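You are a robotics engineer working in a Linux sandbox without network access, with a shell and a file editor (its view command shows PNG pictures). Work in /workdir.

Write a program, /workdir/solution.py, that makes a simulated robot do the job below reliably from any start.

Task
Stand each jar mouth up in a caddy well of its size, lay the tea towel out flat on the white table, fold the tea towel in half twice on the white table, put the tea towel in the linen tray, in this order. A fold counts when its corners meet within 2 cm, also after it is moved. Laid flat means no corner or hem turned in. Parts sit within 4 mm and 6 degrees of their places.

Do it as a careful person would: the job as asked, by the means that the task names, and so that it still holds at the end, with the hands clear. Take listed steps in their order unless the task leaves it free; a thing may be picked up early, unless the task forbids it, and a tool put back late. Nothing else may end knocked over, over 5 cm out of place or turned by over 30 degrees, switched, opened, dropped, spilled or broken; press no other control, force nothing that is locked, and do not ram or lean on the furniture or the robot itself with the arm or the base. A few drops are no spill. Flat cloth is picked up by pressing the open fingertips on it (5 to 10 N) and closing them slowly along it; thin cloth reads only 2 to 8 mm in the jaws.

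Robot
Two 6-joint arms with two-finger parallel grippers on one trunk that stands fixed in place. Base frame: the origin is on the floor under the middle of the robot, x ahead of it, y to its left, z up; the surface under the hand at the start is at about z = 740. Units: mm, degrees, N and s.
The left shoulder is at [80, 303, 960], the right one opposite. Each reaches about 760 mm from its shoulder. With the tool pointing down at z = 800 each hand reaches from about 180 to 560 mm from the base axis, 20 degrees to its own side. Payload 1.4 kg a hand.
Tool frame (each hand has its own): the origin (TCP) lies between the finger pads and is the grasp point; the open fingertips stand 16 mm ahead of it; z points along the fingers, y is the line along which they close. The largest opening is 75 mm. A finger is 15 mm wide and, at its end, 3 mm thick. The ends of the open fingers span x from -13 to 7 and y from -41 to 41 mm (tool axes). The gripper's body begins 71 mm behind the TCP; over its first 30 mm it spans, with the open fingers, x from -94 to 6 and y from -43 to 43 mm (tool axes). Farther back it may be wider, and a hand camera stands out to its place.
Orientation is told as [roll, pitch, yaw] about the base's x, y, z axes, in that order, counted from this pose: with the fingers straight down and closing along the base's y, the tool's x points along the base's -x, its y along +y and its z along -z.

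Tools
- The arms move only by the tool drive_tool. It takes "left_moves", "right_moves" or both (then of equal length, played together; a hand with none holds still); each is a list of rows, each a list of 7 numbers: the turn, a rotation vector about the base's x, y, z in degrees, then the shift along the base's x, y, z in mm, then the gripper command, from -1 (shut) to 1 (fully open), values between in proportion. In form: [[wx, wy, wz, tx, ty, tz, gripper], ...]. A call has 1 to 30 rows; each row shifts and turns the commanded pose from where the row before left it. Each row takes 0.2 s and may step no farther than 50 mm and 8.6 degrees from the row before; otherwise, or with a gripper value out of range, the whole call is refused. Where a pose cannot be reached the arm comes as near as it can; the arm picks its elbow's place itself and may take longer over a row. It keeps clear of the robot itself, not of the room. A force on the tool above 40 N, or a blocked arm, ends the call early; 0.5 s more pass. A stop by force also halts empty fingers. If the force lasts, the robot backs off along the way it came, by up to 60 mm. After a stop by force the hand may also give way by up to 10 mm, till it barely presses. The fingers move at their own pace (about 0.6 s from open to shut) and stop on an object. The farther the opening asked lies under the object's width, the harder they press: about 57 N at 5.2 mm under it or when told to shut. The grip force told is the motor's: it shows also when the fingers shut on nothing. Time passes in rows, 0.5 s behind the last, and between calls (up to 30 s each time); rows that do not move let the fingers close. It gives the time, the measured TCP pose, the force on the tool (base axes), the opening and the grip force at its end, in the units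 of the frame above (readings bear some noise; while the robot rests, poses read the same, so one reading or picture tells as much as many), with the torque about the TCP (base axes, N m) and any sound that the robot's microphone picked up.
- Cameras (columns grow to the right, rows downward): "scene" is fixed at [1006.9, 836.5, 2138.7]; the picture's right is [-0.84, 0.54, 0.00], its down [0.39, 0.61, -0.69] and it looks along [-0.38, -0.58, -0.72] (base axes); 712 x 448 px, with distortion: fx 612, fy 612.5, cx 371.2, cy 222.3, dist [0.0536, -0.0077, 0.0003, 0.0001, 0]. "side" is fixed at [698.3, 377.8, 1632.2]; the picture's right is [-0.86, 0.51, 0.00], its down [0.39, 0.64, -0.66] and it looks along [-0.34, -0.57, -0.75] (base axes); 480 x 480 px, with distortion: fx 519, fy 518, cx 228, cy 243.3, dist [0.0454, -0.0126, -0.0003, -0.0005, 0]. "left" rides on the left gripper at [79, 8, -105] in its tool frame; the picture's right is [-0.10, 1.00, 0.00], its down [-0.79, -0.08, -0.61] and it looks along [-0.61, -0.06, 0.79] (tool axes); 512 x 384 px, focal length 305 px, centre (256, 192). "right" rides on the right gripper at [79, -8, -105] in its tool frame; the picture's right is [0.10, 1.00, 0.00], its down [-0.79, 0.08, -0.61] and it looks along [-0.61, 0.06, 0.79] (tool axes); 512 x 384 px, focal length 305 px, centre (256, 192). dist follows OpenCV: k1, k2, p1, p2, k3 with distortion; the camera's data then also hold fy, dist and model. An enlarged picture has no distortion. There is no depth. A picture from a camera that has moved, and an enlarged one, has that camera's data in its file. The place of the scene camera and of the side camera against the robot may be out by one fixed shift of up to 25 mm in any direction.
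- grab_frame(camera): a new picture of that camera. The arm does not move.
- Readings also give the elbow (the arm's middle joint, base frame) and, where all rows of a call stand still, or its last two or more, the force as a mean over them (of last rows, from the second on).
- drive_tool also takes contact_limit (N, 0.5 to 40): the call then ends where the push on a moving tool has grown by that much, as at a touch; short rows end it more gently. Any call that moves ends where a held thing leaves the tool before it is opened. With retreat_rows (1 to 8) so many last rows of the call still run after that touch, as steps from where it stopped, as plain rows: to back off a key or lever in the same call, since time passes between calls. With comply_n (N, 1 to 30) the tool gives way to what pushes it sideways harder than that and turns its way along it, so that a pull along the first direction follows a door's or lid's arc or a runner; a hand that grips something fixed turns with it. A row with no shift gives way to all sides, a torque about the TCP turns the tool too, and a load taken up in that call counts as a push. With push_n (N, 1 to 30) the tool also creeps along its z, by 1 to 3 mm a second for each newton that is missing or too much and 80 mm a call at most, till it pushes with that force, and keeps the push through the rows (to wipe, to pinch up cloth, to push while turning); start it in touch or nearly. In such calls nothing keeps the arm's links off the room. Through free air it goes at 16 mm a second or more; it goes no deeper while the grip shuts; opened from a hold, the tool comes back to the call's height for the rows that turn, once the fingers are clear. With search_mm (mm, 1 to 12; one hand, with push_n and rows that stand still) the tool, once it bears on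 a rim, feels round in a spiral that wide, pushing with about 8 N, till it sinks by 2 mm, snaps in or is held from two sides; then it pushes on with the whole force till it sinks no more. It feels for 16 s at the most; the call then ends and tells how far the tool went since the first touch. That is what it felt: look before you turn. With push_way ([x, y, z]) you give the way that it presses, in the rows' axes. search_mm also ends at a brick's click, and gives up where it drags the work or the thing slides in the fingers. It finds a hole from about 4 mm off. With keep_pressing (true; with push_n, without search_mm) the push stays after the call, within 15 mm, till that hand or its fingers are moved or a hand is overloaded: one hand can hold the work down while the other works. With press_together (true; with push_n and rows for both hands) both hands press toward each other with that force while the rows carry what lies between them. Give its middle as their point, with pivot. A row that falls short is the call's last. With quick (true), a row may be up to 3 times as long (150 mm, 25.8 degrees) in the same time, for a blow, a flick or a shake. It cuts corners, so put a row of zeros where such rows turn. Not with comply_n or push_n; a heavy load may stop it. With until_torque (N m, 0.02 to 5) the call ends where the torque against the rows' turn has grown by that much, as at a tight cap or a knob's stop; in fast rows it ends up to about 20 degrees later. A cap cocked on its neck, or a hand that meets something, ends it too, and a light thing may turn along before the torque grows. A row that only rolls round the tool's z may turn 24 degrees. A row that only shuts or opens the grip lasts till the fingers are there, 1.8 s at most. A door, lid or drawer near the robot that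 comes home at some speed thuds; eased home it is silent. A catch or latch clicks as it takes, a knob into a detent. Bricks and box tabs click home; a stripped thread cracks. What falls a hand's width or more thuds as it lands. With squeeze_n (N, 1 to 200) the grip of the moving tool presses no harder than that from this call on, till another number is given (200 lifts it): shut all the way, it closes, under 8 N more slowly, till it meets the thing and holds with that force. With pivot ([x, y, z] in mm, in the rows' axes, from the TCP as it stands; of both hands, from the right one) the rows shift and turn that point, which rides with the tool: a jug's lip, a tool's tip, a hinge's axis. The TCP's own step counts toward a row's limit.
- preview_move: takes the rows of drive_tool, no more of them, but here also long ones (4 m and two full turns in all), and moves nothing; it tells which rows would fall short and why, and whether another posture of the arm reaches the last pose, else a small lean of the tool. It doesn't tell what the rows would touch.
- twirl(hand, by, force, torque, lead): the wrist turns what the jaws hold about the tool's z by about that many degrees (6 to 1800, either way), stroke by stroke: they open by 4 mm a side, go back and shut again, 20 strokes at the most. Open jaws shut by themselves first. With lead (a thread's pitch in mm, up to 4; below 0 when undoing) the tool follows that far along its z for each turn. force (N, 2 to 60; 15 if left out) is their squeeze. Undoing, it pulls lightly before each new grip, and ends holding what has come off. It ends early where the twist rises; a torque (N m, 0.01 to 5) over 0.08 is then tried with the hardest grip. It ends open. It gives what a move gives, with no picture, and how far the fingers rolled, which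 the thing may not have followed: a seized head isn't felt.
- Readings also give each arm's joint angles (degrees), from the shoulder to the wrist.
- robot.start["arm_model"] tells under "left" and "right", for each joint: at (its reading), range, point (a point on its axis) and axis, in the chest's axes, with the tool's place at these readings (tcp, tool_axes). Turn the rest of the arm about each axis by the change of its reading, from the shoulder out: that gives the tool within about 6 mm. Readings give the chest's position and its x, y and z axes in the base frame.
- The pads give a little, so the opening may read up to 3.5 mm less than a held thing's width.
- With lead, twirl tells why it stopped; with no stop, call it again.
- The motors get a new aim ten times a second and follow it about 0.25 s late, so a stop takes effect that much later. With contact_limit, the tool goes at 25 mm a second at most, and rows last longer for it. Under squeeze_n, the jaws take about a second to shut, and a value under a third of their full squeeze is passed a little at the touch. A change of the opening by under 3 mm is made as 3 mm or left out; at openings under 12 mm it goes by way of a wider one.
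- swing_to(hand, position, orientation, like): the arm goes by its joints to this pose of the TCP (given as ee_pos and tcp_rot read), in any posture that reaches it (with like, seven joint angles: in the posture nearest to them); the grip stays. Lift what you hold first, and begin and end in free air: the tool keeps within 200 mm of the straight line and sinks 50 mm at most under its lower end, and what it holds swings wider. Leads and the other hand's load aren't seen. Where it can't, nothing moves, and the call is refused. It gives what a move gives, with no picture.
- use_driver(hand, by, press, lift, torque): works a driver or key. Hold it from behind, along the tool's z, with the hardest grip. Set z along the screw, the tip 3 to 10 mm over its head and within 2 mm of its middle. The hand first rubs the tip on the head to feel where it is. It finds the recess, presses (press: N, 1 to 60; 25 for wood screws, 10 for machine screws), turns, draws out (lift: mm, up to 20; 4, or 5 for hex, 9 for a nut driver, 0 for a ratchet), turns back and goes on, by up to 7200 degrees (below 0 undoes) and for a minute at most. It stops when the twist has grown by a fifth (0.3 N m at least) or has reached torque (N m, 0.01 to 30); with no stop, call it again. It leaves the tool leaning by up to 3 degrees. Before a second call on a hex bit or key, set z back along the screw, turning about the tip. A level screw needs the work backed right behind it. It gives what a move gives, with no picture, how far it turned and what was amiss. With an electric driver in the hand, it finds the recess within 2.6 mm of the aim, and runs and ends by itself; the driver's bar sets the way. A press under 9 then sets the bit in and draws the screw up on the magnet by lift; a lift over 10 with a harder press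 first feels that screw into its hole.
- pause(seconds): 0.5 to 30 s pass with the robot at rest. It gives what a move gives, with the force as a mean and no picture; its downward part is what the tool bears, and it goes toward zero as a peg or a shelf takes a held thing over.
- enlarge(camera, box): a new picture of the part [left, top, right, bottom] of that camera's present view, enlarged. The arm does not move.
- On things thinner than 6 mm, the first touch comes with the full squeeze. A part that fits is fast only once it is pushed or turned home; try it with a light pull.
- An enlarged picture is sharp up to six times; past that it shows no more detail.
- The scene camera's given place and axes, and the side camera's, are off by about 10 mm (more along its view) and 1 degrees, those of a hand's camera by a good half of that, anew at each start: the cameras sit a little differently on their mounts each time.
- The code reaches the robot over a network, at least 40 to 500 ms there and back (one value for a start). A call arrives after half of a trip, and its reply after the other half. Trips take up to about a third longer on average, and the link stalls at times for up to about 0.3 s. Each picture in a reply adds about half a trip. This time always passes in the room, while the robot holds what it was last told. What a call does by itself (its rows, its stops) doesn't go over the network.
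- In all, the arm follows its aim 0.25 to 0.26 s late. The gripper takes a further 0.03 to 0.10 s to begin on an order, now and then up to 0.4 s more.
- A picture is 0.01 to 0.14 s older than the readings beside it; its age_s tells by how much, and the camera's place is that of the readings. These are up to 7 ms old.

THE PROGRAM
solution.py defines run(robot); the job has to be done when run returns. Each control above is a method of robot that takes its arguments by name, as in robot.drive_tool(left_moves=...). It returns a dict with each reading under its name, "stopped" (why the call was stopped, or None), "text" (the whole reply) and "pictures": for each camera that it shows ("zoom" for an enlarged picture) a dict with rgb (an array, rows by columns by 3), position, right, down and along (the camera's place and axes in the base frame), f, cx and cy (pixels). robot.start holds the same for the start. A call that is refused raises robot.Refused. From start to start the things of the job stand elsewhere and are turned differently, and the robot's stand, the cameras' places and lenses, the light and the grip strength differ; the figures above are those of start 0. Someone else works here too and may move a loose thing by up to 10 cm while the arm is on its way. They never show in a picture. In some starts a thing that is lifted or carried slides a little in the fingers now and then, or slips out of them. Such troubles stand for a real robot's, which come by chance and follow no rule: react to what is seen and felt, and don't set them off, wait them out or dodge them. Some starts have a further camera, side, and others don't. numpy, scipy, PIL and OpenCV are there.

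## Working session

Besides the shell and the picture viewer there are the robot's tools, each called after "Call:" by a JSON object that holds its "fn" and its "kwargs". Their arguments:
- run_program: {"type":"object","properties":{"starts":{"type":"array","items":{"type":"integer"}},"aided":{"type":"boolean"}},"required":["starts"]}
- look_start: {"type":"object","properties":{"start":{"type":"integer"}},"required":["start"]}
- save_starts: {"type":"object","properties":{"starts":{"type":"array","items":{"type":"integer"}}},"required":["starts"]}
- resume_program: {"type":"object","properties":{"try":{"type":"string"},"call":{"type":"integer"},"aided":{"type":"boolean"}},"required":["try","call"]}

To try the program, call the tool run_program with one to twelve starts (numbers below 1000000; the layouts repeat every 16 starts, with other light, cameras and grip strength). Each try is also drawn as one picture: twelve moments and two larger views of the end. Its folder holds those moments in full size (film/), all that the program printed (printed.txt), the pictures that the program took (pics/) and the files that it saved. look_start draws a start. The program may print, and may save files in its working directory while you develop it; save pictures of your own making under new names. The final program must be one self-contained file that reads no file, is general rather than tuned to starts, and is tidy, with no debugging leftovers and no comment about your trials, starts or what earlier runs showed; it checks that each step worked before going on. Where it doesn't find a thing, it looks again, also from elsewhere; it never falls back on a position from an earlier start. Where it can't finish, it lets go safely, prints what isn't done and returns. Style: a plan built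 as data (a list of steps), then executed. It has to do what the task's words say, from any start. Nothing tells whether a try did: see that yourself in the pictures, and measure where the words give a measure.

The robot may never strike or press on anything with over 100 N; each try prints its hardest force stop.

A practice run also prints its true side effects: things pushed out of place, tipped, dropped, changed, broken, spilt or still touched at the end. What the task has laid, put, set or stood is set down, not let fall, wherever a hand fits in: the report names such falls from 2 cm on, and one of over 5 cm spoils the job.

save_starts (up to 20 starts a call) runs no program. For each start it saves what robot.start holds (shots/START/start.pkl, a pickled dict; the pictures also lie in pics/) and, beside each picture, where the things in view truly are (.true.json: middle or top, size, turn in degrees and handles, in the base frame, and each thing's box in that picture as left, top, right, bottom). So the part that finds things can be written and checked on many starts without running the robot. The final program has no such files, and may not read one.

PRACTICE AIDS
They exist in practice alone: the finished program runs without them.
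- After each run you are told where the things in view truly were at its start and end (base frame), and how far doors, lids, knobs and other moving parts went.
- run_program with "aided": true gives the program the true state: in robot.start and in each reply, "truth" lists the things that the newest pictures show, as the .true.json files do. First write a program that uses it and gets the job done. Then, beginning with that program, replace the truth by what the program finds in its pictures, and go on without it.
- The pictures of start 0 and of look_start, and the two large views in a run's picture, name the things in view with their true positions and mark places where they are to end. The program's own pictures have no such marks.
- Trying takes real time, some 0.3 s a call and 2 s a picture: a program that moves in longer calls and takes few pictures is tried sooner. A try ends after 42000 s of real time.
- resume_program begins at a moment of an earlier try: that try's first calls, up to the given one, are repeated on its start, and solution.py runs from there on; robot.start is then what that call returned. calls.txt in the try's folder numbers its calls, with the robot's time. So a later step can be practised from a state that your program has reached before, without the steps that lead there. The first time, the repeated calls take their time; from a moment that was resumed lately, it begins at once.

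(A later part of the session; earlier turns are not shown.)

View /workdir/view/a.png

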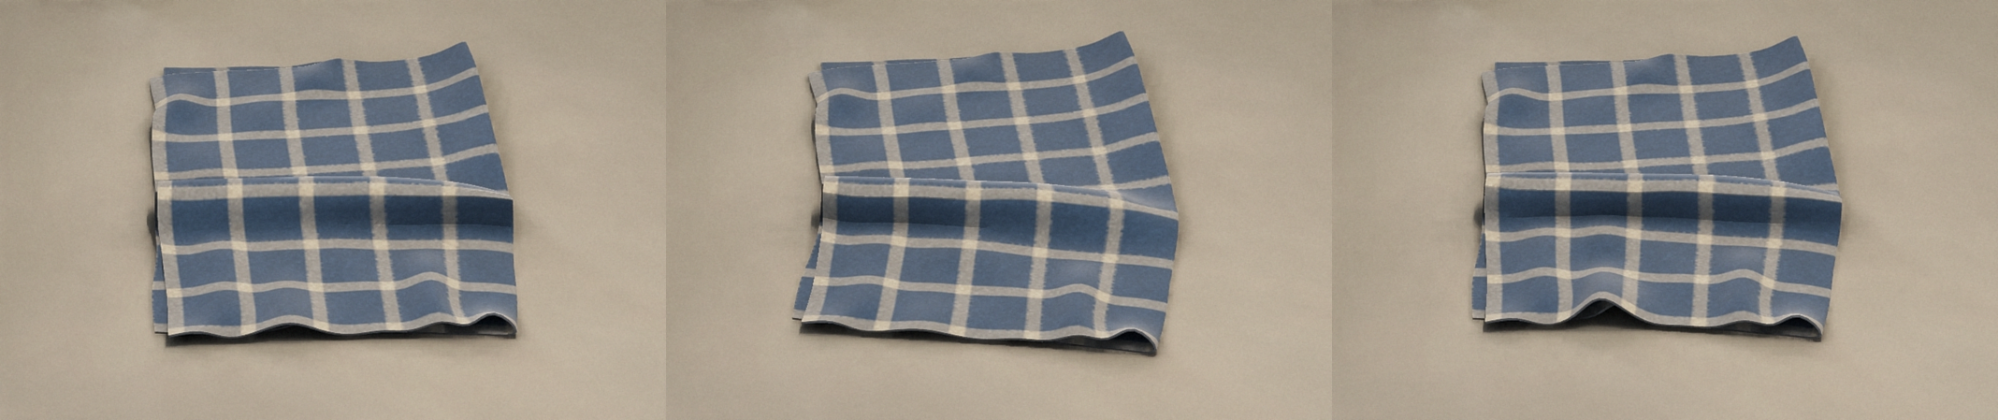

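```bash
cd /workdir
cat > /tmp/e.py <<'EOF'
import sys; sys.path.insert(0,'/workdir/dev'); from ed import *
f='72_towel_haul.py'
between(f,'DOUBLE_EDGE_PINCH = ','RESTING_TOUCH = ','''RUCK = Pinch(opening=75, lead=0, strictness=12, within=3, drop=0, depth=70, force=14, firmness=3, parting=52)
HOOK = Pinch(opening=40, lead=40, strictness=12, within=1.5, drop=10, depth=34, drag=140, force=2, cant=58 * DEG, firmness=15, parting=14)
''')
sub(f,('SCOOP = Pinch(opening=40, lead=0, strictness=12, within=5, drop=16, depth=26, force=2, cant=58 * DEG, firmness=15, parting=22)','SCOOP = replace(HOOK, within=5, drop=16, parting=22)'))
between(f,'    def clamp(self','    def lift(self','''    def scoop(self, arm):
        """Runs the lower finger of a hand that lies on its side over the table and under the cloth."""
        pull = self.pulls[arm]
        self.press([arm], pull.kind.force)
        path = [self.posture(arm, 1, -way * heading(pull.outward[0])) for way in np.linspace(0, pull.kind.lead - 10, 4)[1:]]
        self.rig.follow({arm: path}, speed=0.12, press=pull.kind.force, rest=2, sliding=True)

    def clamp(self, arm):
        """Shuts that hand, going on forward so that its upper finger comes straight down and does not rake the cloth."""
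        across = arm.pose[1][:, 1]
        shift = -0.45 * arm.opening * np.sign(across[2]) * across - 20 * heading(self.pulls[arm].outward[0])
        with suppress(Slip):
            self.rig.follow({arm: [arm.shift_tip(arm.joints, shift)]}, speed=0.15, opening=4.0)
        self.shut({arm: arm.aim})
        if arm.width < self.pulls[arm].kind.bulk:
            raise Trouble("the finger does not get under the towel")

    def ramp(self, arm, opening):
        """Moves the jaws slowly, and the hand not at all."""
        with suppress(Slip):
            self.rig.send({arm: [arm.aim] * 4}, np.linspace(arm.opening, opening, 5)[1:])

''')
sub(f,('''    def rise(self):
        """Takes the fingertips straight up off the cloth."""
        with suppress(Slip):
            self.rig.follow({arm: arm.shift_tip(np.tile(arm.joints, (3, 1)), np.outer([15, 40, HOVER], UP))
                             for arm in self.arms}, speed=0.4)''','''    def rise(self, arms):
        """Takes the fingertips straight up off the cloth."""
        with suppress(Slip):
            self.rig.follow({arm: arm.shift_tip(np.tile(arm.joints, (3, 1)), np.outer([15, 40, HOVER], UP)) for arm in arms}, speed=0.4)'''),
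('''sliding=True)
        self.rise()''','''sliding=True)
        self.rise(self.arms)'''),
('''        with suppress(Slip):
            self.rig.send({arm: [arm.aim] * 4}, np.linspace(arm.opening, NUDGE.parting, 5)[1:])
        self.rise()''','''        self.ramp(arm, NUDGE.parting)
        self.rise([arm])'''))
between(f,'class Hooking(Haul)','class Slide(Haul)','''class Hooking(Haul):
    """The second hand pushes the open side of the towel up into an arch, so that the first can put a finger under all layers."""

    def run(self, towel):
        hook, helper = self.arms
        self.approach(towel)
        self.press([helper], RUCK.force)
        self.ramp(helper, RUCK.parting)
        self.scoop(hook)
        self.ramp(helper, RUCK.opening)
        self.rise([helper])
        self.clamp(hook)


class Doubling(Haul):
    """Lifts the halved towel by its middle line, flat between the fingers of two hands that lie on their sides."""

    def __init__(self, station, first, second, hooking):
        super().__init__(station, first, second)
        self.hooking, self.cost = hooking, self.cost + hooking.cost

    def run(self, towel):
        second = self.arms[1]
        self.hooking.run(towel)
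        self.hover([second])
        self.shift(second, self.sight(second))
        self.scoop(second)
        self.clamp(second)
        self.carry()
        self.release(self.arms)


class Towing(Haul):
    """One hand that lies on its side draws the folded towel by its second crease."""

    def run(self, towel):
        (arm,) = self.arms
        self.approach(towel)
        self.scoop(arm)
        self.clamp(arm)
        self.advance(2 * SUBSTEPS, -2 * SUBSTEPS - 1, speed=0.4)
        self.rig.settle({arm: self.posture(arm, -2)}, within=4, tries=2)
        self.release([arm])


''')
f='74_towel_steps.py'
sub(f,('CREASE_ROLL, DRAG_COSTS, SPAN_COSTS = 14.0,','CREASE_ROLL, DRAG_COSTS, SPAN_COSTS = 6.0,'),
('TRUE_CORNER, ALIGNED, NOTCHED, STAIR = 7.5, 9.5, 20.0, 16.0','TRUE_CORNER, ALIGNED, NOTCHED = 7.5, 9.5, 20.0'),
('HOOK_ABOVE = np.array([25, 21, 18,','HOOK_ABOVE = np.array([19, 8, 18,'),
('HOOK_AHEAD = np.array([13, 13, 10, 8, 8, 8, 8, 10, 14, 18, 18])\n',''),
('def lays(station, grips, outwards, along, size, kind, span=None, hook=None):','def lays(station, grips, outwards, along, size, kind, span=None):'),
('''part by that much at most.
    `hook` is the number of the hand that lies on its side, if one does.
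''','''part by that much at most.
'''),
('''    room, front, options = station.room, size[1] / 2, []
''','''    room, front, is_hook, options = station.room, size[1] / 2, kind.cant == HOOK.cant, []
'''),
('''        if hook is not None:
            cost += hook_cost(arms[hook], stops[hook], stops[1 - hook] - stops[hook]).mean(axis=-1)
''','''        if is_hook:
            cost += sum(hook_cost(arm, own, others - own).mean(axis=-1) for arm, own, others in zip(arms, stops, stops[::-1]))
'''),
('if hook is not None and arms[hook].side * (grips[hook] - grips[1 - hook])[1] < 0:','if is_hook and arms[0].side * (grips[0] - grips[1])[1] < 0:'),
('''it hangs and lies down folded.

    The upper half is left short by a stair, so that the lower corners show and it can be nudged onto them.
    """''','''it hangs and lies down folded."""'''),
('ends + 18 * inwards + STAIR / 2 * across,','ends + 18 * inwards,'))
between(f,'def hook_pull(','def nudges(','''def hook_pull(pull, near, mark):
    """A pull made over for a hand that lies on its side with its camera to the `near` side, and rolls to follow the crease."""
    sense = np.sign(left_of(heading(pull.outward[0])) @ near)
    return replace(pull, track=pull.track + np.outer(HOOK_ABOVE, UP), sweep=45 * heading(pull.outward[-1]) + 14 * UP,
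                   mark=mark, flips=(np.pi * (sense > 0),), tilt=HOOK_TILT, roll=sense * HOOK_ROLL)


def hooking_pulls(hook, helper):
    """The pulls that bring a hook to the start of its own, under the arch that the helper pushes up."""
    start, outward = hook.track[[0, 0]], hook.outward[[0, 0]]
    spots = at_height(start + (RUCK.depth - HOOK.depth) * hook.mark.hems[1], CLOTH_Z + LAYER)
    return (Pull(hook.arm, HOOK, start, outward, 0 * UP, hook.mark, hook.flips),
            Pull(helper, RUCK, spots, outward + np.pi / 2, 0 * UP, replace(hook.mark, spot=(4 * CHECK, RUCK.depth))))


def doublings(station, oblong):
    """Ways to fold the halved towel again by its middle line, laying it away from the robot."""
    ends, along, size = max(middle_lines(oblong.corners), key=lambda line: -left_of(line[1])[0])
    order, near, outwards, options, hooking = np.argsort(ends @ oblong.creases[0]), left_of(along), np.array([-along, along]), [], None
    corner = Patch(at_height(ends[order[0]] + 4 * CHECK * near, CLOTH_Z + 3), np.array([-near, outwards[order[1]]]), oblong.pale)
    marks, grips = [replace(corner, spot=(4 * CHECK, depth)) for depth in (26, 140)], ends - HOOK.depth * outwards + CREASE_ROLL * near
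    for drag, penalty in ((HOOK.drag, 0), (70, 8)):
        for option in lays(station, grips, outwards, along, size, replace(HOOK, drag=drag), size[0] - 2 * HOOK.depth + 20):
            first, second = (hook_pull(option.pulls[index], near, mark) for index, mark in zip(order, marks))
            hooking = hooking or Hooking(station, *hooking_pulls(first, second.arm))
            if hooking.cost > 1e3:
                return []
            options.append(Option(option.cost + penalty, [first, second, hooking], Doubling))
    return options


''')
between(f,'    start, end = edge - 44 * front,','    return [Option(reach_cost(station.room, arm, track).max()','''    start, end = edge - SCOOP.depth * front, at_height(tray.middle, TRAY_FLOOR) + (oblong.half[0] - 22) * way
    curve = CubicHermiteSpline([0, 1], [start, end], norm(end - start) * np.array([front, way]))
    shares = [0, 0.07, 0.15, 0.3, 0.47, 0.64, 0.79, 0.91, 1]
    track = curve(shares) + np.outer([19, 24, 38, 47, 47, 46, 40, 30, SCOOP.drop], UP)
    headings, tilts = np.unwrap(bearing(curve(shares, 1))), np.array([0, 0, 0, -3, -8, -14, -20, -26, -30]) * DEG
''')
between(f,'def doubling_cost(','def resting_pulls(','''def doubling_cost(offset, station, placed):
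    """How awkward it is to fold the halved towel, whose upper layer lies off by `offset` along its own y.

    The fold shifts that layer towards the robot at the far corner, so it had best lie off the other way.
    """
    costs, spots = [], np.array([(65, 0), (200, 0), (200, 50), (290, 50), (290, -40)])
    for arms in itertools.permutations(station.arms):
        ends = [np.moveaxis(placed(spots * [way, -arms[0].side]), -2, 0) for way in (-1, 1)]
        room_for_hands = station.room.free_space(at_height([end[1:] for end in ends], TABLE_Z + 75)).min(axis=(0, 1))
        costs.append(sum(hook_cost(arm, end[0], end[0] - end[1]) for arm, end in zip(arms, ends)) + 3 * np.exp((30 - room_for_hands) / 20))
    return np.min(costs, axis=0) + 1.2 * (abs(offset) + np.diff(placed([(0, offset), (0, 0)]), axis=-2)[..., 0, 0])


''')
between(f,'def far_cost(','def crowding_cost(','')
EOF
python3 /tmp/e.py; cat build.py; cat dev/x_full.py; cat dev/t60.py; cat dev/harness.py | head -80
```

```text
import glob,sys
s=''.join(open(f).read() for f in sorted(glob.glob('/workdir/src/*.py'))).rstrip()+'\n'
open('/workdir/dev/sol.py','w').write(s)
if len(sys.argv)>1:
    s+='\n\n'+''.join(open('/workdir/dev/'+f+'.py').read() for f in ('harness','jr','kit3','kit6'))+open('/workdir/dev/'+sys.argv[1]).read()
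open('/workdir/solution.py','w').write(s)
compile(s,'solution.py','exec'); print(len(s.split('\n')),'lines')
TIME_CAP=5400
class Enough(Exception): pass
def instrument(robot,st):
    if robot.truth: trace_jars(robot,st)
    watch_work(st,'folds')
    old=TowelWork.haul
    def haul(self,choices):
        if time.time()-SPY.t0>TIME_CAP: raise Enough()
        return old(self,choices)
    TowelWork.haul=haul
    trace('better_places',lambda r,*a:[(round(c),m[:2].round(),round(bearing(ax[:,0])/DEG)) for c,m,ax in r] or ...)
    trace('has_moved',lambda r,*a:r or ...,Towel)
    trace('align',lambda r,w,*a:round(w.offset),TowelWork)
def experiment(robot):
    plain=make_plan
    def traced_plan(st):
        instrument(robot,st); plan=plain(st)
        plan=plan[:-1]+[replace(s) for k in range(3) for s in plan[2:-1]]+plan[-1:]
        for k,step in enumerate(plan):
            def action(f=step.action,step=step,k=k):
                say('STEP',step.aim)
                try: f()
                except Trouble as e: say('STEP FAILED',e); raise
                except Enough: raise
                except Exception: print(traceback.format_exc()); raise
                say('STEP DONE',step.aim,*(state(st) if k>1 else ())); save(st,'step%d'%k)
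            step.action=action
            if k>1: step.tries=20
        return plan
    globals()['make_plan']=traced_plan
    try: real_run(robot)
    except Enough: say('ENOUGH')
from t57 import *
def tell(st):
    r=st.room; print('table',r.table.place.round(2),'tray',r.tray.place.round(2),'caddy',r.caddy.place.round(2))
def whole(path,m,f):
    st,known=pickle.load(open('/workdir/runs/'+path,'rb')); print(path); tell(st)
    for j in st.room.jars:
        if j.well is None: j.well=st.room.free_wells[0]
    st.room.move_caddy(st.room.caddy.place.copy())
    print('  halve'); h,t=chain(st,T(m,f*DEG,194,155),halvings,halving_cost,(194,155))
    if not h: return
    way=unit(at_height(sum(p.sweep for p in h.pulls.values()),0.)); m=np.mean([p.track[-1] for p in h.pulls.values()],0)-77*way
    print('  double'); h,t=chain(st,T(m,bearing(way),95,155),doublings,doubling_cost,(95,155))
    if not h: return
    way=unit(at_height(h.pulls[h.arms[1]].sweep,0.)); m=np.mean([p.track[-1] for p in h.pulls.values()],0)-58*way
    print('  tow'); chain(st,T(m,bearing(t.closed)+h.turn,96,78),towings,towing_cost,(96,78))
cases={'a':[('026_start1/t325.pk',[430,0],0),('026_start13/step1.pk',[430,-150],45),('026_start27/step0.pk',[430,100],90)],
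'b':[('019_start0/step0.pk',[430,-100],45),('026_start3/step1.pk',[430,0],90),('026_start28/step1.pk',[430,0],90),('026_start10/step1.pk',[430,0],0)]}
for c in cases[sys.argv[1]]:
    try: whole(*c)
    except Exception as e:
        import traceback; print(traceback.format_exc()[-600:])
import sys,os,time,pickle,traceback,resource
np.set_printoptions(precision=2,suppress=True,linewidth=200)
class Spy:
    def __init__(s,robot):
        s.robot=robot; s.start=robot.start; s.Refused=robot.Refused; s.t0=time.time(); s.n=0; s.time=0; s.truth=robot.start.get('truth'); s.known={t['name']:t for t in s.truth or []}
        s.f=open('log.pk','wb'); s.note('start',{},robot.start)
    def note(s,name,k,r):
        r=dict(r); r['pictures']={c:dict(p,rgb=cv2.imencode('.png',p['rgb'],[cv2.IMWRITE_PNG_COMPRESSION,1])[1]) for c,p in r.get('pictures',{}).items()}
        pickle.dump((name,k,r),s.f); s.f.flush()
    def __getattr__(s,name):
        def call(**k):
            r=getattr(s.robot,name)(**k); s.n+=1; s.time=r.get('time',s.time); s.truth=r.get('truth') or s.truth; s.last=r; s.known.update({t['name']:t for t in s.truth or []})
            s.note(name,k,r); return r
        return call
    def thing(s,n): return [t for t in s.truth or [] if n in t['name']]
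def say(*a):
    print('[%d %.0fs r%.0f c%.0f]'%(SPY.n,SPY.time,time.time()-SPY.t0,time.process_time()),*a,flush=True)
def startno(): return int(os.getcwd().split('start')[-1].split('_')[0])
def trace(name,show=lambda r,*a,**k:r,owner=None):
    f=getattr(owner,name) if owner else globals()[name]
    def g(*a,**k):
        try: r=f(*a,**k)
        except Trouble as e: say(name,'TROUBLE',e); raise
        t=show(r,*a,**k)
        if t is not ...: say(name,t)
        return r
    if owner: setattr(owner,name,g)
    else: globals()[name]=g
real_run=globals().get('run')
def run(robot):
    global SPY
    SPY=Spy(robot); sys.stdout=open('out.txt','w')
    try: experiment(SPY)
    except Exception: print(traceback.format_exc())
    say('END maxrss',resource.getrusage(resource.RUSAGE_SELF).ru_maxrss//1024)
def dump(obj,name):
    import types
    m=types.ModuleType('sol'); sys.modules['sol']=m
    for k,v in list(globals().items()):
        if isinstance(v,type) and v.__module__ in('<run_path>','__main__','sol'): v.__module__='sol'; setattr(m,k,v)
    pickle.dump(obj,open(name,'wb'))
def save(st,name):
    r=st.rig.robot; st.rig.robot=None; t=st.__dict__.pop('last_towel',None); dump((st,SPY.known),name+'.pk'); st.rig.robot=r; st.last_towel=t; say('SAVED',name,'after call',SPY.n)
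```

```bash
cd /workdir; cat > /tmp/e.py <<'EOF'
import sys; sys.path.insert(0,'/workdir/dev'); from ed import *
f='72_towel_haul.py'
sub(f,('''        second = self.arms[1]
        self.hooking.run(towel)
''','''        first, second = self.arms
        self.hooking.run(towel)
        self.shift(first, first.tip_at(self.hooking.posture(first, 1)) - first.tip_at(self.posture(first, 1)))
'''))
f='/workdir/dev/kit3.py'
sub(f,('''    trace('clamp',lambda r,h,*a:(grips(h),*state(st)),Haul)
''','''    def frame(h,arm):
        """true corners (from the bottom up, near ones first) in the axes of a hook: along the hem away from the robot, inward"""
        if not SPY.truth or not h.pulls[arm].mark: return ''
        c=towel_truth(st,SPY); H=h.pulls[arm].mark.hems; p=np.column_stack([(c-arm.tip)@H.T,c[:,2]-740])
        return 'tip z%.0f'%(arm.tip[2]-740)+''.join(' | %d %d %d'%tuple(x) for x in p.round())
    trace('scoop',lambda r,h,a:(shot(h,'scoop',[a.name+'!']),frame(h,a))[1],Haul)
    trace('ramp',lambda r,h,a,o:(shot(h,'ramp',[h.arms[0].name+'!']),a.width,frame(h,h.arms[0]))[1:] if isinstance(h,Hooking) else ...,Haul)
    trace('clamp',lambda r,h,a:(shot(h,'clamp',[a.name+'!']),grips(h),frame(h,a))[1:],Haul)
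'''),
("shot(h,'free',[h.arms[0].name+'!'] if C is Hooking else ['scene'])","shot(h,'free',[] if C is Hooking else ['scene'])"))
EOF
python3 /tmp/e.py
cat > dev/kit6.py <<'EOF'
def halved_work(st):
    """a TowelWork for the halved towel as it truly lies"""
    w=TowelWork(st); tw=w.towel; c=towel_truth(st,SPY)
    along=unit(at_height(c[2]+c[3]-c[0]-c[1],0.)); inward=left_of(along)*np.sign(left_of(along)@(tw.middle-c.mean(0)))
    w.ways=np.array([along+inward,inward]); votes=0
    for patch in w.oblong.loose_corners(TABLE_Z):
        K=see_corner(st,patch); best=[]
        for s in square([-1,1]).reshape(4,2):
            pale=s@np.array([along,inward])
            best.append(max((replace(patch,corner=at_height(x,CLOTH_Z+3),pale=pale,spot=(40,40),half=36).locate(K.view,5)[0],*pale) for x in c[np.argsort(norm(c-patch.corner))[:2]]))
        say('pale',np.round(best,2).tolist()); votes=votes+np.array(best)[:,0]
    w.ways[0]=unit(square([-1,1]).reshape(4,2)[np.argmax(votes)]@np.array([along,inward]))
    return w
EOF
cat > dev/x_r.py <<'EOF'
def experiment(robot):
    st=take_over(robot,'/workdir/runs/094_start86/t262.pk'); st.look(st.fixed[0]); watch_work(st)
    trace('better_places',lambda r,*a:[(round(c),m[:2].round(),round(bearing(ax[:,0])/DEG)) for c,m,ax in r] or ...)
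    w=halved_work(st); say('ways',w.ways)
    for attempt in range(4):
        h=w.fold(doublings,partial(doubling_cost,0),attempt)
        if isinstance(h,Doubling): break
    for patch in w.oblong.loose_corners(TABLE_Z): see_corner(st,patch).ledges()
EOF
cat dev/t57.py | head -60; python3 build.py x_r.py; timeout 550 python3 dev/fake.py 6 runs/094_start86/t262.pk; tail -30 /tmp/fake_start6/out.txt
```

```text
import sys,pickle,time,glob,numpy as np; sys.path.insert(0,'/workdir/dev'); import sol; from sol import *
sys.modules['__main__'].__dict__.update({k:v for k,v in sol.__dict__.items() if isinstance(v,type)})
np.set_printoptions(precision=1,suppress=True,linewidth=200,legacy='1.25')
exec(open("/workdir/dev/kit3.py").read())
def T(m,f,a,b):
    o=heading(f); l=left_of(o); t=Oblong(at_height(m,740.)+np.array([a*o-b*l,a*o+b*l,-a*o+b*l,-a*o-b*l]),o,np.array([1.,1,0])); t.closed=o; return t
def chain(st,t,ways,cost,size):
    for k in range(5):
        t0=time.time(); pl=better_places(st,t,ways,cost,3.*2**k); sl=partial(slides,st,t,pl); h=next(filter(None,(best_haul(st,c()) for c in (partial(sl,1),partial(sl,.5),partial(ways,st,t)))),None)
        print('   ',t.corners.mean(0)[:2].round(),round(bearing(t.closed)/DEG),h and show_haul(h),'%.0fs'%(time.time()-t0),[round(p[0]) for p in pl],flush=True)
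        if not isinstance(h,Slide): return h,t
        turn=h.turn-np.clip(h.turn/2,-SLIDE_LAG,SLIDE_LAG); t=T(np.mean([p.track[-1] for p in h.pulls.values()],0),bearing(t.closed)+turn,*size)
    return None,t
3523 lines
[9 10s r1 c2] SAVED t009 after call 9
[9 10s r1 c2] see_towel ('t009', 'area 0.16 seen 1.00 rag 18', 'sides', array([220.,  78., 225.,  99.]), 'true', [146, 199, 144, 97, 65, 288], array([ 1., 25., 40.,  1.]), 'err', array([121., 262., 167.,  70.]), 0.24)
[14 27s r1 c2] pale [[0.14, 1.06, -0.93, 0.0], [0.16, 0.93, 1.06, 0.0], [0.0, -0.93, -1.06, 0.0], [0.0, -1.06, 0.93, 0.0]]
[23 55s r2 c2] pale [[0.0, 1.06, -0.93, 0.0], [0.0, 0.93, 1.06, 0.0], [0.0, -0.93, -1.06, 0.0], [0.0, -1.06, 0.93, 0.0]]
[23 55s r2 c2] ways [[ 0.66  0.75  0.  ]
 [-1.   -0.07  0.  ]]
Traceback (most recent call last):
  File "/workdir/solution.py", line 3368, in run
    try: experiment(SPY)
         ~~~~~~~~~~^^^^^
  File "/workdir/solution.py", line 3520, in experiment
    h=w.fold(doublings,partial(doubling_cost,0),attempt)
  File "/workdir/solution.py", line 3230, in fold
    haul = self.haul_in_place(ways, cost_of, patience)
  File "/workdir/solution.py", line 3227, in haul_in_place
    return self.haul(choice() for choice in (partial(slide, 1), partial(slide, 0.5), partial(ways, station, oblong)))
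           ~~~~~~~~~^^^^^^^^^^^^^^^^^^^^^^^^^^^^^^^^^^^^^^^^^^^^^^^^^^^^^^^^^^^^^^^^^^^^^^^^^^^^^^^^^^^^^^^^^^^^^^^^^
  File "/workdir/solution.py", line 3208, in haul
    raise Trouble("the tea towel is out of reach")
sol.Trouble: the tea towel is out of reach

[23 55s r148 c149] END maxrss 185
```

```bash
cd /workdir; cat > dev/t97.py <<'EOF'
import sys,pickle,time,glob,numpy as np; sys.path.insert(0,'/workdir/dev'); import sol; from sol import *
sys.modules['__main__'].__dict__.update({k:v for k,v in sol.__dict__.items() if isinstance(v,type)})
np.set_printoptions(precision=1,suppress=True,linewidth=200,legacy='1.25')
exec(open("/workdir/dev/kit3.py").read())
def T(m,f,a,b,n=1):
    o=heading(f); l=left_of(o); return Oblong(at_height(m,740.)+np.array([a*o-b*l,a*o+b*l,-a*o+b*l,-a*o-b*l]),np.array([o+l]+[l]*(n-1)+[o]*(n>0)))
def load(p): return pickle.load(open('/workdir/runs/'+p,'rb'))[0]
if __name__=='__main__':
    st=load('094_start86/t262.pk'); print(st.room.table.place,st.room.caddy.place,st.room.tray.place)
    for m,f in (([470,0],90),([470,0],-90),([430,-50],90),([500,-50],80),([470,-50],-100),([400,0],90)):
        t=T(m,f*DEG,97,157); t0=time.time(); H=sol.Hooking; made=[]
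        class K(H):
            def __init__(s,*a): H.__init__(s,*a); made.append(s)
        sol.Hooking=K; o=doublings(st,t); sol.Hooking=H
        k=made[0]; print(m,f,'hooking %.1f'%k.cost,[round(k.steer(p)[0],1) for p in k.pulls.values()] if all(p is not None for p in k.paths.values()) else 'none', round(k.mutual_gap) if len(k.paths)==2 and all(p is not None for p in k.paths.values()) else '',len(o),[round(x.cost) for x in sorted(o)][:6])
        h=best_haul(st,o); print('    ',h and show_haul(h),'%.0fs'%(time.time()-t0))
EOF
python3 dev/t97.py; sed -n 1,196p src/10_arm.py | grep -n "BALL\|ball\|def \|FINGERTIP" | head -50
```

```text
[496.5 -73.2   1.6] [443.5 351.4  -2.7] [ 407.  -404.2    0. ]
[470, 0] 90 hooking 4.7 [2.6, 2.4] 29 10 [17, 19, 20, 22, 22, 23]
     Doubling HOOK c26.7 gap84 turn0 r [464 -63]>[554 -66] l [464  63]>[554  79] 3s
[470, 0] -90 hooking 4.6 [2.5, 2.3] 29 10 [17, 19, 20, 22, 22, 23]
     Doubling HOOK c26.6 gap84 turn0 l [464  63]>[554  79] r [464 -63]>[554 -66] 2s
[430, -50] 90 hooking 4.8 [2.7, 2.6] 29 10 [17, 20, 20, 22, 22, 23]
     Doubling HOOK c26.5 gap84 turn0 r [ 424 -113]>[554 -66] l [424  13]>[554  79] 3s
[500, -50] 80 hooking 5.8 [2.6, 3.5] 27 10 [19, 21, 22, 23, 24, 25]
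     Doubling HOOK c27.8 gap84 turn10 r [ 483 -111]>[554 -66] l [505  13]>[554  79] 2s
[470, -50] -100 hooking 4.6 [2.5, 2.3] 29 10 [19, 21, 22, 23, 23, 25]
     Doubling HOOK c26.2 gap84 turn10 l [475  13]>[554  79] r [ 453 -111]>[554 -66] 3s
[400, 0] 90 hooking 4.7 [2.6, 2.4] 29 10 [17, 19, 20, 21, 22, 23]
     Doubling HOOK c27.9 gap84 turn0 r [394 -63]>[554 -66] l [394  63]>[554  79] 3s
16:FINGERTIP = np.array([0.0, 0.0, 16.0])
23:FINGER_BALLS = np.array([
26:HAND_BALLS = np.array([
32:FINGER_COUNT = 2 * len(FINGER_BALLS)
33:HAND_COUNT = FINGER_COUNT + len(HAND_BALLS)
47:    def __init__(self, name, reading):
59:    def take(self, reading):
69:    def joints(self):
73:    def pose(self):
77:    def tip(self):
80:    def tip_at(self, q):
82:        return position + tool @ FINGERTIP
84:    def to_true(self, read, sense):
87:    def to_read(self, joints, sense):
90:    def dead_band(self, joints):
94:    def chain(self, q):
100:        def link(length, pitch):
113:    def forward(self, q):
116:    def inverse(self, position, tool):
133:    def reach_tip(self, tip, tool):
135:        return self.inverse(tip - tool @ FINGERTIP, tool)
137:    def shift_tip(self, q, shift):
144:    def slack(self, q):
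152:    def jacobian(self, q, point):
157:    def gravity_load(self, q):
169:    def camera_in_tool(self):
173:    def camera(self, q):
178:    def balls(self, q, opening):
179:        """Centres and radii of balls that cover the fingers, the hand and the arm, in this order."""
181:        finger = FINGER_BALLS + [0, opening / 2, 0, 0]
182:        hand = np.vstack([finger, finger * [1, -1, 1, 1], HAND_BALLS])
192:    def own_gap(self, centres, radii):
```

Call:
{"fn": "resume_program", "kwargs": {"try": "094_start86", "call": 262, "aided": true}}

```text
start 86: the program ran to its end; ended at 1010 s after 165 calls; force stops 0; side effects: none; picture: runs/098_start86/film.png
truly, at the start (base frame, mm): jar caddy middle [455.0, 346.0, 757.0], turned 117.0 degrees; small washed jar middle [626.0, 186.0, 773.0], turned -54.0 degrees; small washed jar middle [253.0, 321.0, 773.0], turned -150.0 degrees; large washed jar middle [604.0, 61.0, 787.0], turned -59.0 degrees; large washed jar middle [440.0, 172.0, 787.0], turned -38.0 degrees; tea towel middle [485.0, -101.0, 760.0], its own corners [[476.0, -88.0, 741.0], [487.0, -232.0, 765.0], [465.0, -139.0, 780.0], [490.0, 55.0, 741.0]], 24% lying open; white table top [492.0, -85.0, 740.0], turned 90.0 degrees; tray top [392.0, -405.0, 744.0], turned -90.0 degrees; linen tray middle [392.0, -405.0, 752.0], turned -90.0 degrees
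truly, at the end (base frame, mm): jar caddy middle [452.0, 342.0, 757.0], turned 116.0 degrees; small washed jar middle [550.0, 391.0, 783.0], turned -15.0 degrees; small washed jar middle [496.0, 363.0, 783.0], turned 93.0 degrees; large washed jar middle [430.0, 332.0, 797.0], turned -38.0 degrees; large washed jar middle [361.0, 299.0, 797.0], turned -3.0 degrees; tea towel middle [447.0, -63.0, 746.0], its own corners [[517.0, -178.0, 749.0], [553.0, -189.0, 741.0], [282.0, -128.0, 743.0], [346.0, -147.0, 741.0]], 46% lying open; white table top [492.0, -85.0, 740.0], turned 90.0 degrees; tray top [392.0, -405.0, 744.0], turned -90.0 degrees; linen tray middle [392.0, -405.0, 752.0], turned -90.0 degrees
```

```bash
cd /workdir; cut -c1-330 runs/098_start86/out.txt | grep -v SAVED
```

```text
[9 625s r10 c2] see_towel ('t009', 'area 0.50 seen 1.00 rag 20', 'sides', array([324., 193., 303., 197.]), 'true', [15, 14, 314, 314, 325, 303], array([7., 1., 2., 2.]), 'err', array([ 5., 13.,  4., 11.]), 0.51)
[12 636s r17 c2] pale [[0.95, -0.96, -1.04, 0.0], [0.87, -1.04, 0.96, 0.0], [0.92, 1.04, -0.96, 0.0], [0.84, 0.96, 1.04, 0.0]]
[15 647s r24 c2] pale [[0.95, -0.96, -1.04, 0.0], [0.88, -1.04, 0.96, 0.0], [0.92, 1.04, -0.96, 0.0], [0.47, 0.96, 1.04, 0.0]]
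[15 647s r24 c2] ways [[-0.68 -0.73  0.  ]
 [ 1.    0.04 -0.  ]]
[15 647s r28 c6] better_places [(20, array([496., -73.]), 80), (18, array([436., -55.]), 80)]
[15 647s r31 c8] HAUL Slide RESTING_TOUCH c2.2 gap61 turn85 l [544 130]>[306  28] r [ 409 -125]>[ 564 -138]
[24 688s r91 c9] done [[581, -171, 5], [566, -176, 1], [268, -113, 2], [279, -124, 2]] [16, 16, 305, 305, 318, 291]  
[30 697s r101 c11] see_towel ('t030', 'area 0.47 seen 1.00 rag 22', 'sides', array([323., 185., 309., 179.]), 'true', [16, 16, 305, 305, 318, 291], array([5., 1., 2., 2.]), 'err', array([ 7., 20.,  2., 14.]), 0.5)
[30 697s r104 c14] HAUL Doubling HOOK c26.5 gap75 turn7 r [ 425 -110]>[556 -61] l [438   2]>[556  75]
[30 697s r105 c15] HAUL Hooking HOOK c4.9 gap28 turn0 r [ 425 -110]>[ 425 -110] l [429 -74]>[429 -74]
[36 719s r121 c15] sight ('right', array([9., 2.]), 'true corners', [[8.0, 3.0], [-5.0, 12.0]])
[37 719s r122 c15] sight ('left', array([ 4., -7.]), 'true corners', [[8.0, 3.0], [-5.0, 12.0]])
[43 733s r147 c15] ramp (50.6, 'tip z86 | 148 -2 5 | 135 -9 1 | -144 14 2 | -131 6 2')
[47 741s r176 c16] scoop tip z16 | 138 -30 5 | 125 -37 1 | -153 -14 2 | -140 -21 2
[49 744s r185 c16] ramp (74.8, 'tip z16 | 141 -34 5 | 128 -40 1 | -162 -12 2 | -149 -20 2')
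[53 752s r214 c16] clamp ([('r', 2.8, 60), ('l', 75.0, 0)], 'tip z4 | 135 -46 5 | 118 -50 1 | -162 -25 2 | -147 -33 2')
[53 752s r214 c16] done [[567, -175, 5], [550, -178, 1], [275, -119, 2], [289, -129, 2]] [18, 17, 281, 281, 297, 265] [('r', 2.8, 60), ('l', 75.0, 0)] 
[55 756s r231 c16] sight ('left', array([  7., -10.]), 'true corners', [[3.0, 7.0], [18.0, -0.0]])
[61 768s r278 c16] scoop tip z19 | 143 -164 5 | 126 -169 1 | -153 -144 2 | -138 -151 2
[63 773s r295 c16] clamp TROUBLE the finger does not get under the towel
[63 773s r295 c16] haul TROUBLE the finger does not get under the towel
[73 794s r341 c17] see_towel ('t073', 'area 0.46 seen 1.00 rag 18', 'sides', array([299., 191., 317., 176.]), 'true', [10, 26, 274, 292, 299, 266], array([6., 1., 3., 1.]), 'err', array([ 3., 10., 11., 27.]), 0.49)
[73 794s r345 c21] HAUL Doubling HOOK c26.9 gap81 turn9 r [ 424 -108]>[550 -64] l [442   5]>[550  78]
[73 794s r345 c22] HAUL Hooking HOOK c4.9 gap28 turn0 r [ 424 -108]>[ 424 -108] l [429 -73]>[429 -73]
[79 819s r363 c22] sight ('right', array([-14.,   7.]), 'true corners', [[4.0, 1.0], [30.0, -5.0]])
[80 819s r364 c22] sight ('left', array([  4., -13.]), 'true corners', [[4.0, 1.0], [30.0, -5.0]])
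[83 828s r383 c22] send TROUBLE something slipped from the fingers
[84 828s r385 c22] ramp (58.8, 'tip z82 | 148 -1 6 | 141 -4 1 | -141 10 2 | -115 2 1')
[88 838s r418 c22] scoop tip z16 | 157 -31 6 | 149 -34 1 | -130 -23 2 | -105 -28 1
[90 845s r446 c22] ramp (74.8, 'tip z17 | 161 -33 6 | 153 -36 1 | -130 -25 2 | -105 -29 1')
[94 853s r479 c22] clamp ([('r', 2.8, 60), ('l', 74.8, 0)], 'tip z7 | 158 -45 5 | 149 -49 1 | -120 -40 1 | -98 -40 1')
[94 853s r479 c22] done [[566, -176, 5], [557, -178, 1], [292, -127, 1], [314, -131, 1]] [10, 23, 256, 270, 278, 247] [('r', 2.8, 60), ('l', 74.8, 0)] 
[96 858s r502 c23] sight ('left', array([ 10., -14.]), 'true corners', [[24.0, -4.0], [47.0, -5.0]])
[100 865s r535 c23] scoop tip z19 | 142 -158 5 | 134 -162 1 | -135 -153 2 | -112 -153 2
[102 870s r558 c23] clamp TROUBLE the finger does not get under the towel
[102 870s r558 c23] haul TROUBLE the finger does not get under the towel
[112 890s r610 c24] see_towel ('t112', 'area 0.46 seen 1.00 rag 25', 'sides', array([296., 185., 318., 173.]), 'true', [11, 24, 265, 280, 289, 256], array([6., 1., 3., 1.]), 'err', array([10., 19., 25., 36.]), 0.48)
[112 890s r614 c28] HAUL Doubling HOOK c27.1 gap75 turn8 r [430 -99]>[549 -61] l [446   9]>[549  75]
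[112 890s r614 c29] HAUL Hooking HOOK c4.8 gap28 turn0 r [430 -99]>[430 -99] l [436 -63]>[436 -63]
[118 912s r633 c29] sight ('right', array([15.,  3.]), 'true corners', [[9.0, -11.0], [33.0, -14.0]])
[119 912s r634 c29] sight ('left', array([ 0., 15.]), 'true corners', [[9.0, -11.0], [33.0, -14.0]])
[125 926s r674 c29] ramp (50.4, 'tip z86 | 155 -12 6 | 146 -16 1 | -138 4 3 | -115 -2 1')
[129 934s r710 c30] scoop tip z16 | 133 -42 5 | 123 -45 1 | -157 -24 3 | -135 -30 1
[131 936s r722 c30] ramp (74.8, 'tip z16 | 133 -46 5 | 125 -49 1 | -161 -29 2 | -138 -34 1')
[135 944s r760 c30] clamp ([('r', 3.0, 60), ('l', 75.0, 0)], 'tip z4 | 128 -55 4 | 115 -57 1 | -158 -43 1 | -135 -46 1')
[135 944s r761 c30] done [[569, -175, 4], [555, -175, 1], [287, -124, 1], [309, -130, 1]] [14, 23, 263, 273, 286, 250] [('r', 3.0, 60), ('l', 75.0, 0)] 
[137 949s r783 c30] sight ('left', array([ 10., -15.]), 'true corners', [[12.0, -10.0], [35.0, -13.0]])
[145 965s r857 c30] scoop tip z17 | 131 -176 4 | 117 -178 1 | -154 -164 1 | -132 -167 1
[147 970s r878 c30] clamp TROUBLE the finger does not get under the towel
[147 970s r878 c30] haul TROUBLE the finger does not get under the towel
[157 992s r934 c32] see_towel ('t157', 'area 0.42 seen 1.00 rag 45', 'sides', array([282., 150., 317., 190.]), 'true', [38, 67, 174, 278, 240, 211], array([9., 1., 3., 1.]), 'err', array([56., 43.,  5., 65.]), 0.46)
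[160 1004s r943 c32] ledges 39@12 45@12 n0 at [ 286. -118.] top [32. 44.] true c3[-6, 69] c2[-4, 2]
[163 1009s r948 c32] ledges 5@12 36@24 n1 at [ 561. -170.] top [ 6. 31.] true c1[-5, -1] c0[-3, 37]
[163 1009s r948 c32] END maxrss 339
```

View /workdir/runs/098_start86/film1.png

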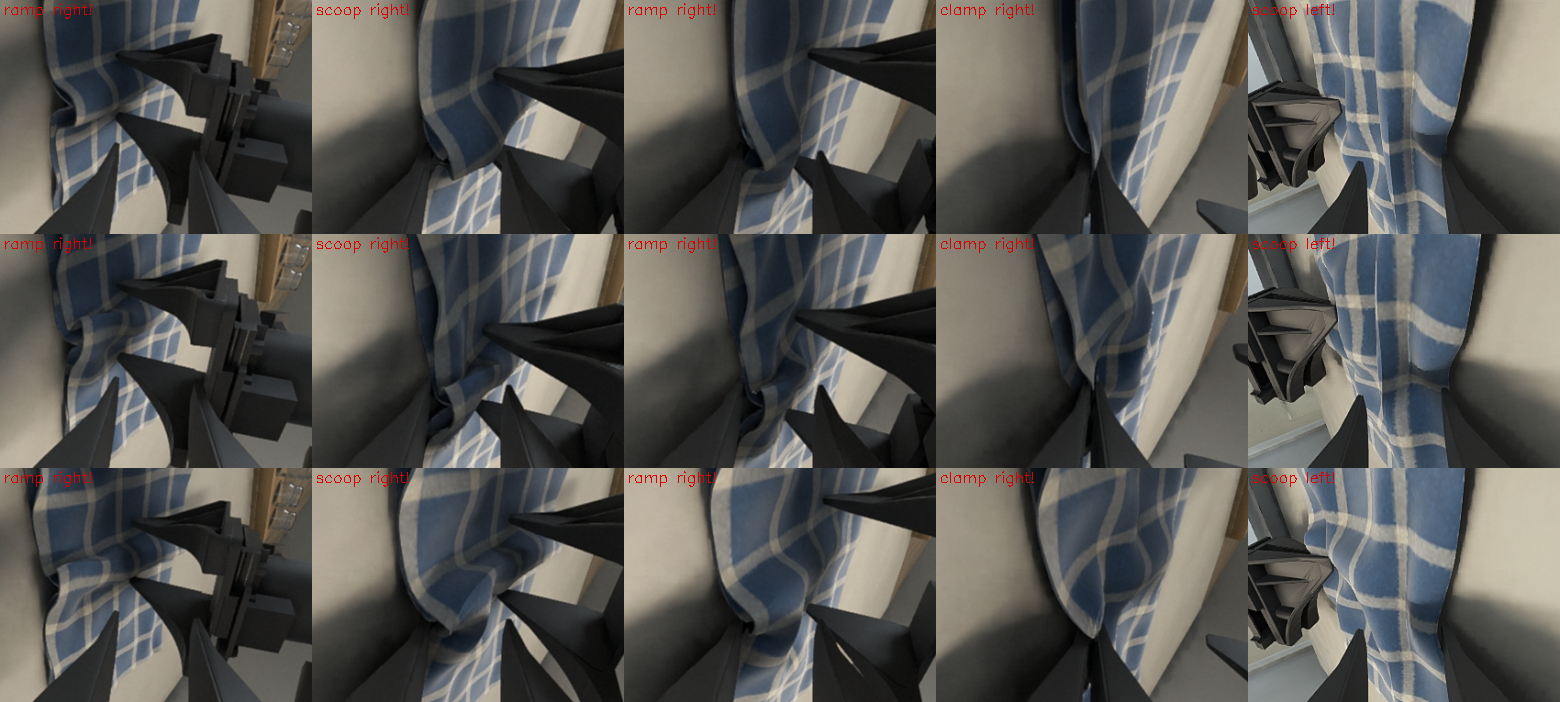

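```bash
cd /workdir; cat > dev/t98.py <<'EOF'
import sys,pickle,cv2,numpy as np
run=sys.argv[1]; f=open('/workdir/runs/%s/log.pk'%run,'rb'); L=[]
while True:
    try: L.append(pickle.load(f))
    except EOFError: break
ims=[]
for k in map(int,sys.argv[3].split(',')):
    while not L[k][2]['pictures']: k-=1
    p=list(L[k][2]['pictures'].values())[0]; im=cv2.imdecode(p['rgb'],1)[...,::-1].copy()
    if len(sys.argv)>4: x0,y0,x1,y1=map(int,sys.argv[4].split(',')); im=cv2.resize(im[y0:y1,x0:x1],None,fx=400/(y1-y0),fy=400/(y1-y0),interpolation=cv2.INTER_CUBIC)
    else: im=cv2.resize(im,(512,384))
    im=(255*(im/255.)**0.7).astype(np.uint8); cv2.putText(im,str(k),(3,14),0,.5,(0,0,220),1); ims.append(im)
n=int(sys.argv[2]); ims+=[0*ims[0]]*(-len(ims)%n)
cv2.imwrite('/workdir/view/a.png',np.vstack([np.hstack(ims[i:i+n]) for i in range(0,len(ims),n)]))
if len(sys.argv)>5:
    a,b=map(int,sys.argv[5].split(','))
    for k in range(a,b):
        r=L[k][2]
        if 'left_ee_pos' in r: print(k,L[k][0],r['left_ee_pos'],r['left_width'],r['left_ft_force'],'|',r['right_ee_pos'],r['right_width'],r['right_ft_force'],r['stopped'])
EOF
python3 dev/t98.py 098_start86 3 43,47,49,53,55,61 140,50,380,260 38,66
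```

```text
38 drive_tool [425.8, -96.5, 787.0] 75.0 [-3.5, 4.5, 0.9] | [416.2, -171.7, 842.5] 39.6 [-2.4, -0.2, 1.3] None
39 drive_tool [421.5, -95.2, 762.1] 75.0 [-0.5, 1.4, 17.8] | [416.7, -171.9, 839.8] 39.4 [-1.8, 0.2, -1.0] None
40 drive_tool [433.2, -94.7, 787.5] 75.0 [-1.8, 1.2, -1.2] | [416.8, -171.7, 840.2] 39.6 [-2.1, -0.4, 0.3] None
41 drive_tool [429.1, -91.2, 761.9] 75.0 [-0.8, 0.6, 16.9] | [417.0, -171.6, 840.3] 39.6 [-2.1, 0.5, 0.5] None
42 drive_tool [429.3, -91.4, 761.8] 50.6 [-0.6, 0.0, 17.7] | [417.1, -171.5, 840.3] 39.6 [-2.4, 0.4, 0.4] None
44 drive_tool [429.3, -91.4, 761.8] 50.4 [-0.9, 0.7, 16.8] | [424.2, -171.4, 795.2] 39.6 [-2.2, 0.0, 1.4] None
45 drive_tool [429.4, -91.4, 761.8] 50.4 [-0.3, 0.1, 18.4] | [424.6, -171.2, 770.6] 39.6 [-2.3, -1.0, 2.1] None
46 drive_tool [429.5, -91.3, 761.8] 50.4 [-2.0, 1.0, 17.4] | [428.9, -146.5, 770.2] 39.6 [1.6, -2.3, 1.4] None
48 drive_tool [430.0, -91.8, 761.6] 74.8 [-3.3, 3.1, 16.4] | [429.0, -146.1, 770.1] 39.6 [0.5, -2.1, 1.8] None
50 drive_tool [430.7, -89.0, 828.5] 75.0 [0.5, -0.1, -1.8] | [428.9, -146.0, 770.2] 39.6 [2.0, -1.7, 1.6] None
51 drive_tool [431.2, -89.5, 830.0] 75.0 [1.7, -1.6, -1.1] | [433.1, -136.1, 757.4] 3.8 [-3.1, -0.2, 1.2] None
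52 drive_tool [431.3, -89.6, 830.3] 75.0 [1.1, -0.9, -1.4] | [433.7, -135.6, 758.2] 2.8 [-2.7, 0.5, 2.1] None
54 drive_tool [441.4, 44.0, 833.9] 40.0 [4.0, 0.0, -1.5] | [434.1, -135.4, 758.2] 2.8 [-3.1, -0.5, 2.1] None
56 drive_tool [448.2, 29.0, 790.0] 40.0 [-3.7, 0.8, 1.1] | [434.2, -135.3, 758.2] 2.8 [-2.2, -0.4, 1.8] None
57 drive_tool [450.1, 27.4, 769.1] 39.8 [-2.0, 1.5, 3.5] | [434.3, -135.1, 758.1] 2.8 [-2.8, -0.4, 2.0] None
58 drive_tool [440.7, 30.4, 786.5] 40.0 [3.3, -0.3, -2.2] | [434.4, -135.0, 758.1] 2.8 [-2.0, -0.6, 1.6] None
59 drive_tool [447.4, 28.4, 768.6] 39.8 [-2.9, 1.0, 4.6] | [434.5, -134.9, 758.1] 2.8 [-2.3, -0.4, 2.0] None
60 drive_tool [442.4, 1.3, 770.9] 39.8 [2.9, 0.0, 1.7] | [434.7, -134.8, 758.1] 2.8 [-1.8, 0.0, 2.9] None
62 drive_tool [444.1, -10.2, 756.6] 3.4 [-3.1, 1.9, 2.1] | [434.8, -134.7, 758.1] 2.8 [-2.3, 0.6, 2.8] None
63 drive_tool [444.3, -10.2, 756.1] 0.0 [-2.5, 0.1, 1.7] | [434.6, -134.7, 758.0] 2.8 [-1.7, -0.7, 2.0] None
64 drive_tool [443.8, -18.2, 771.8] 44.4 [-1.0, 0.8, 5.3] | [434.7, -134.7, 758.0] 2.8 [-1.8, 0.6, 2.6] None
65 drive_tool [442.8, -16.6, 891.0] 44.8 [-0.6, -0.5, -2.2] | [434.8, -134.6, 757.9] 2.8 [-2.1, -0.4, 1.7] None
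```

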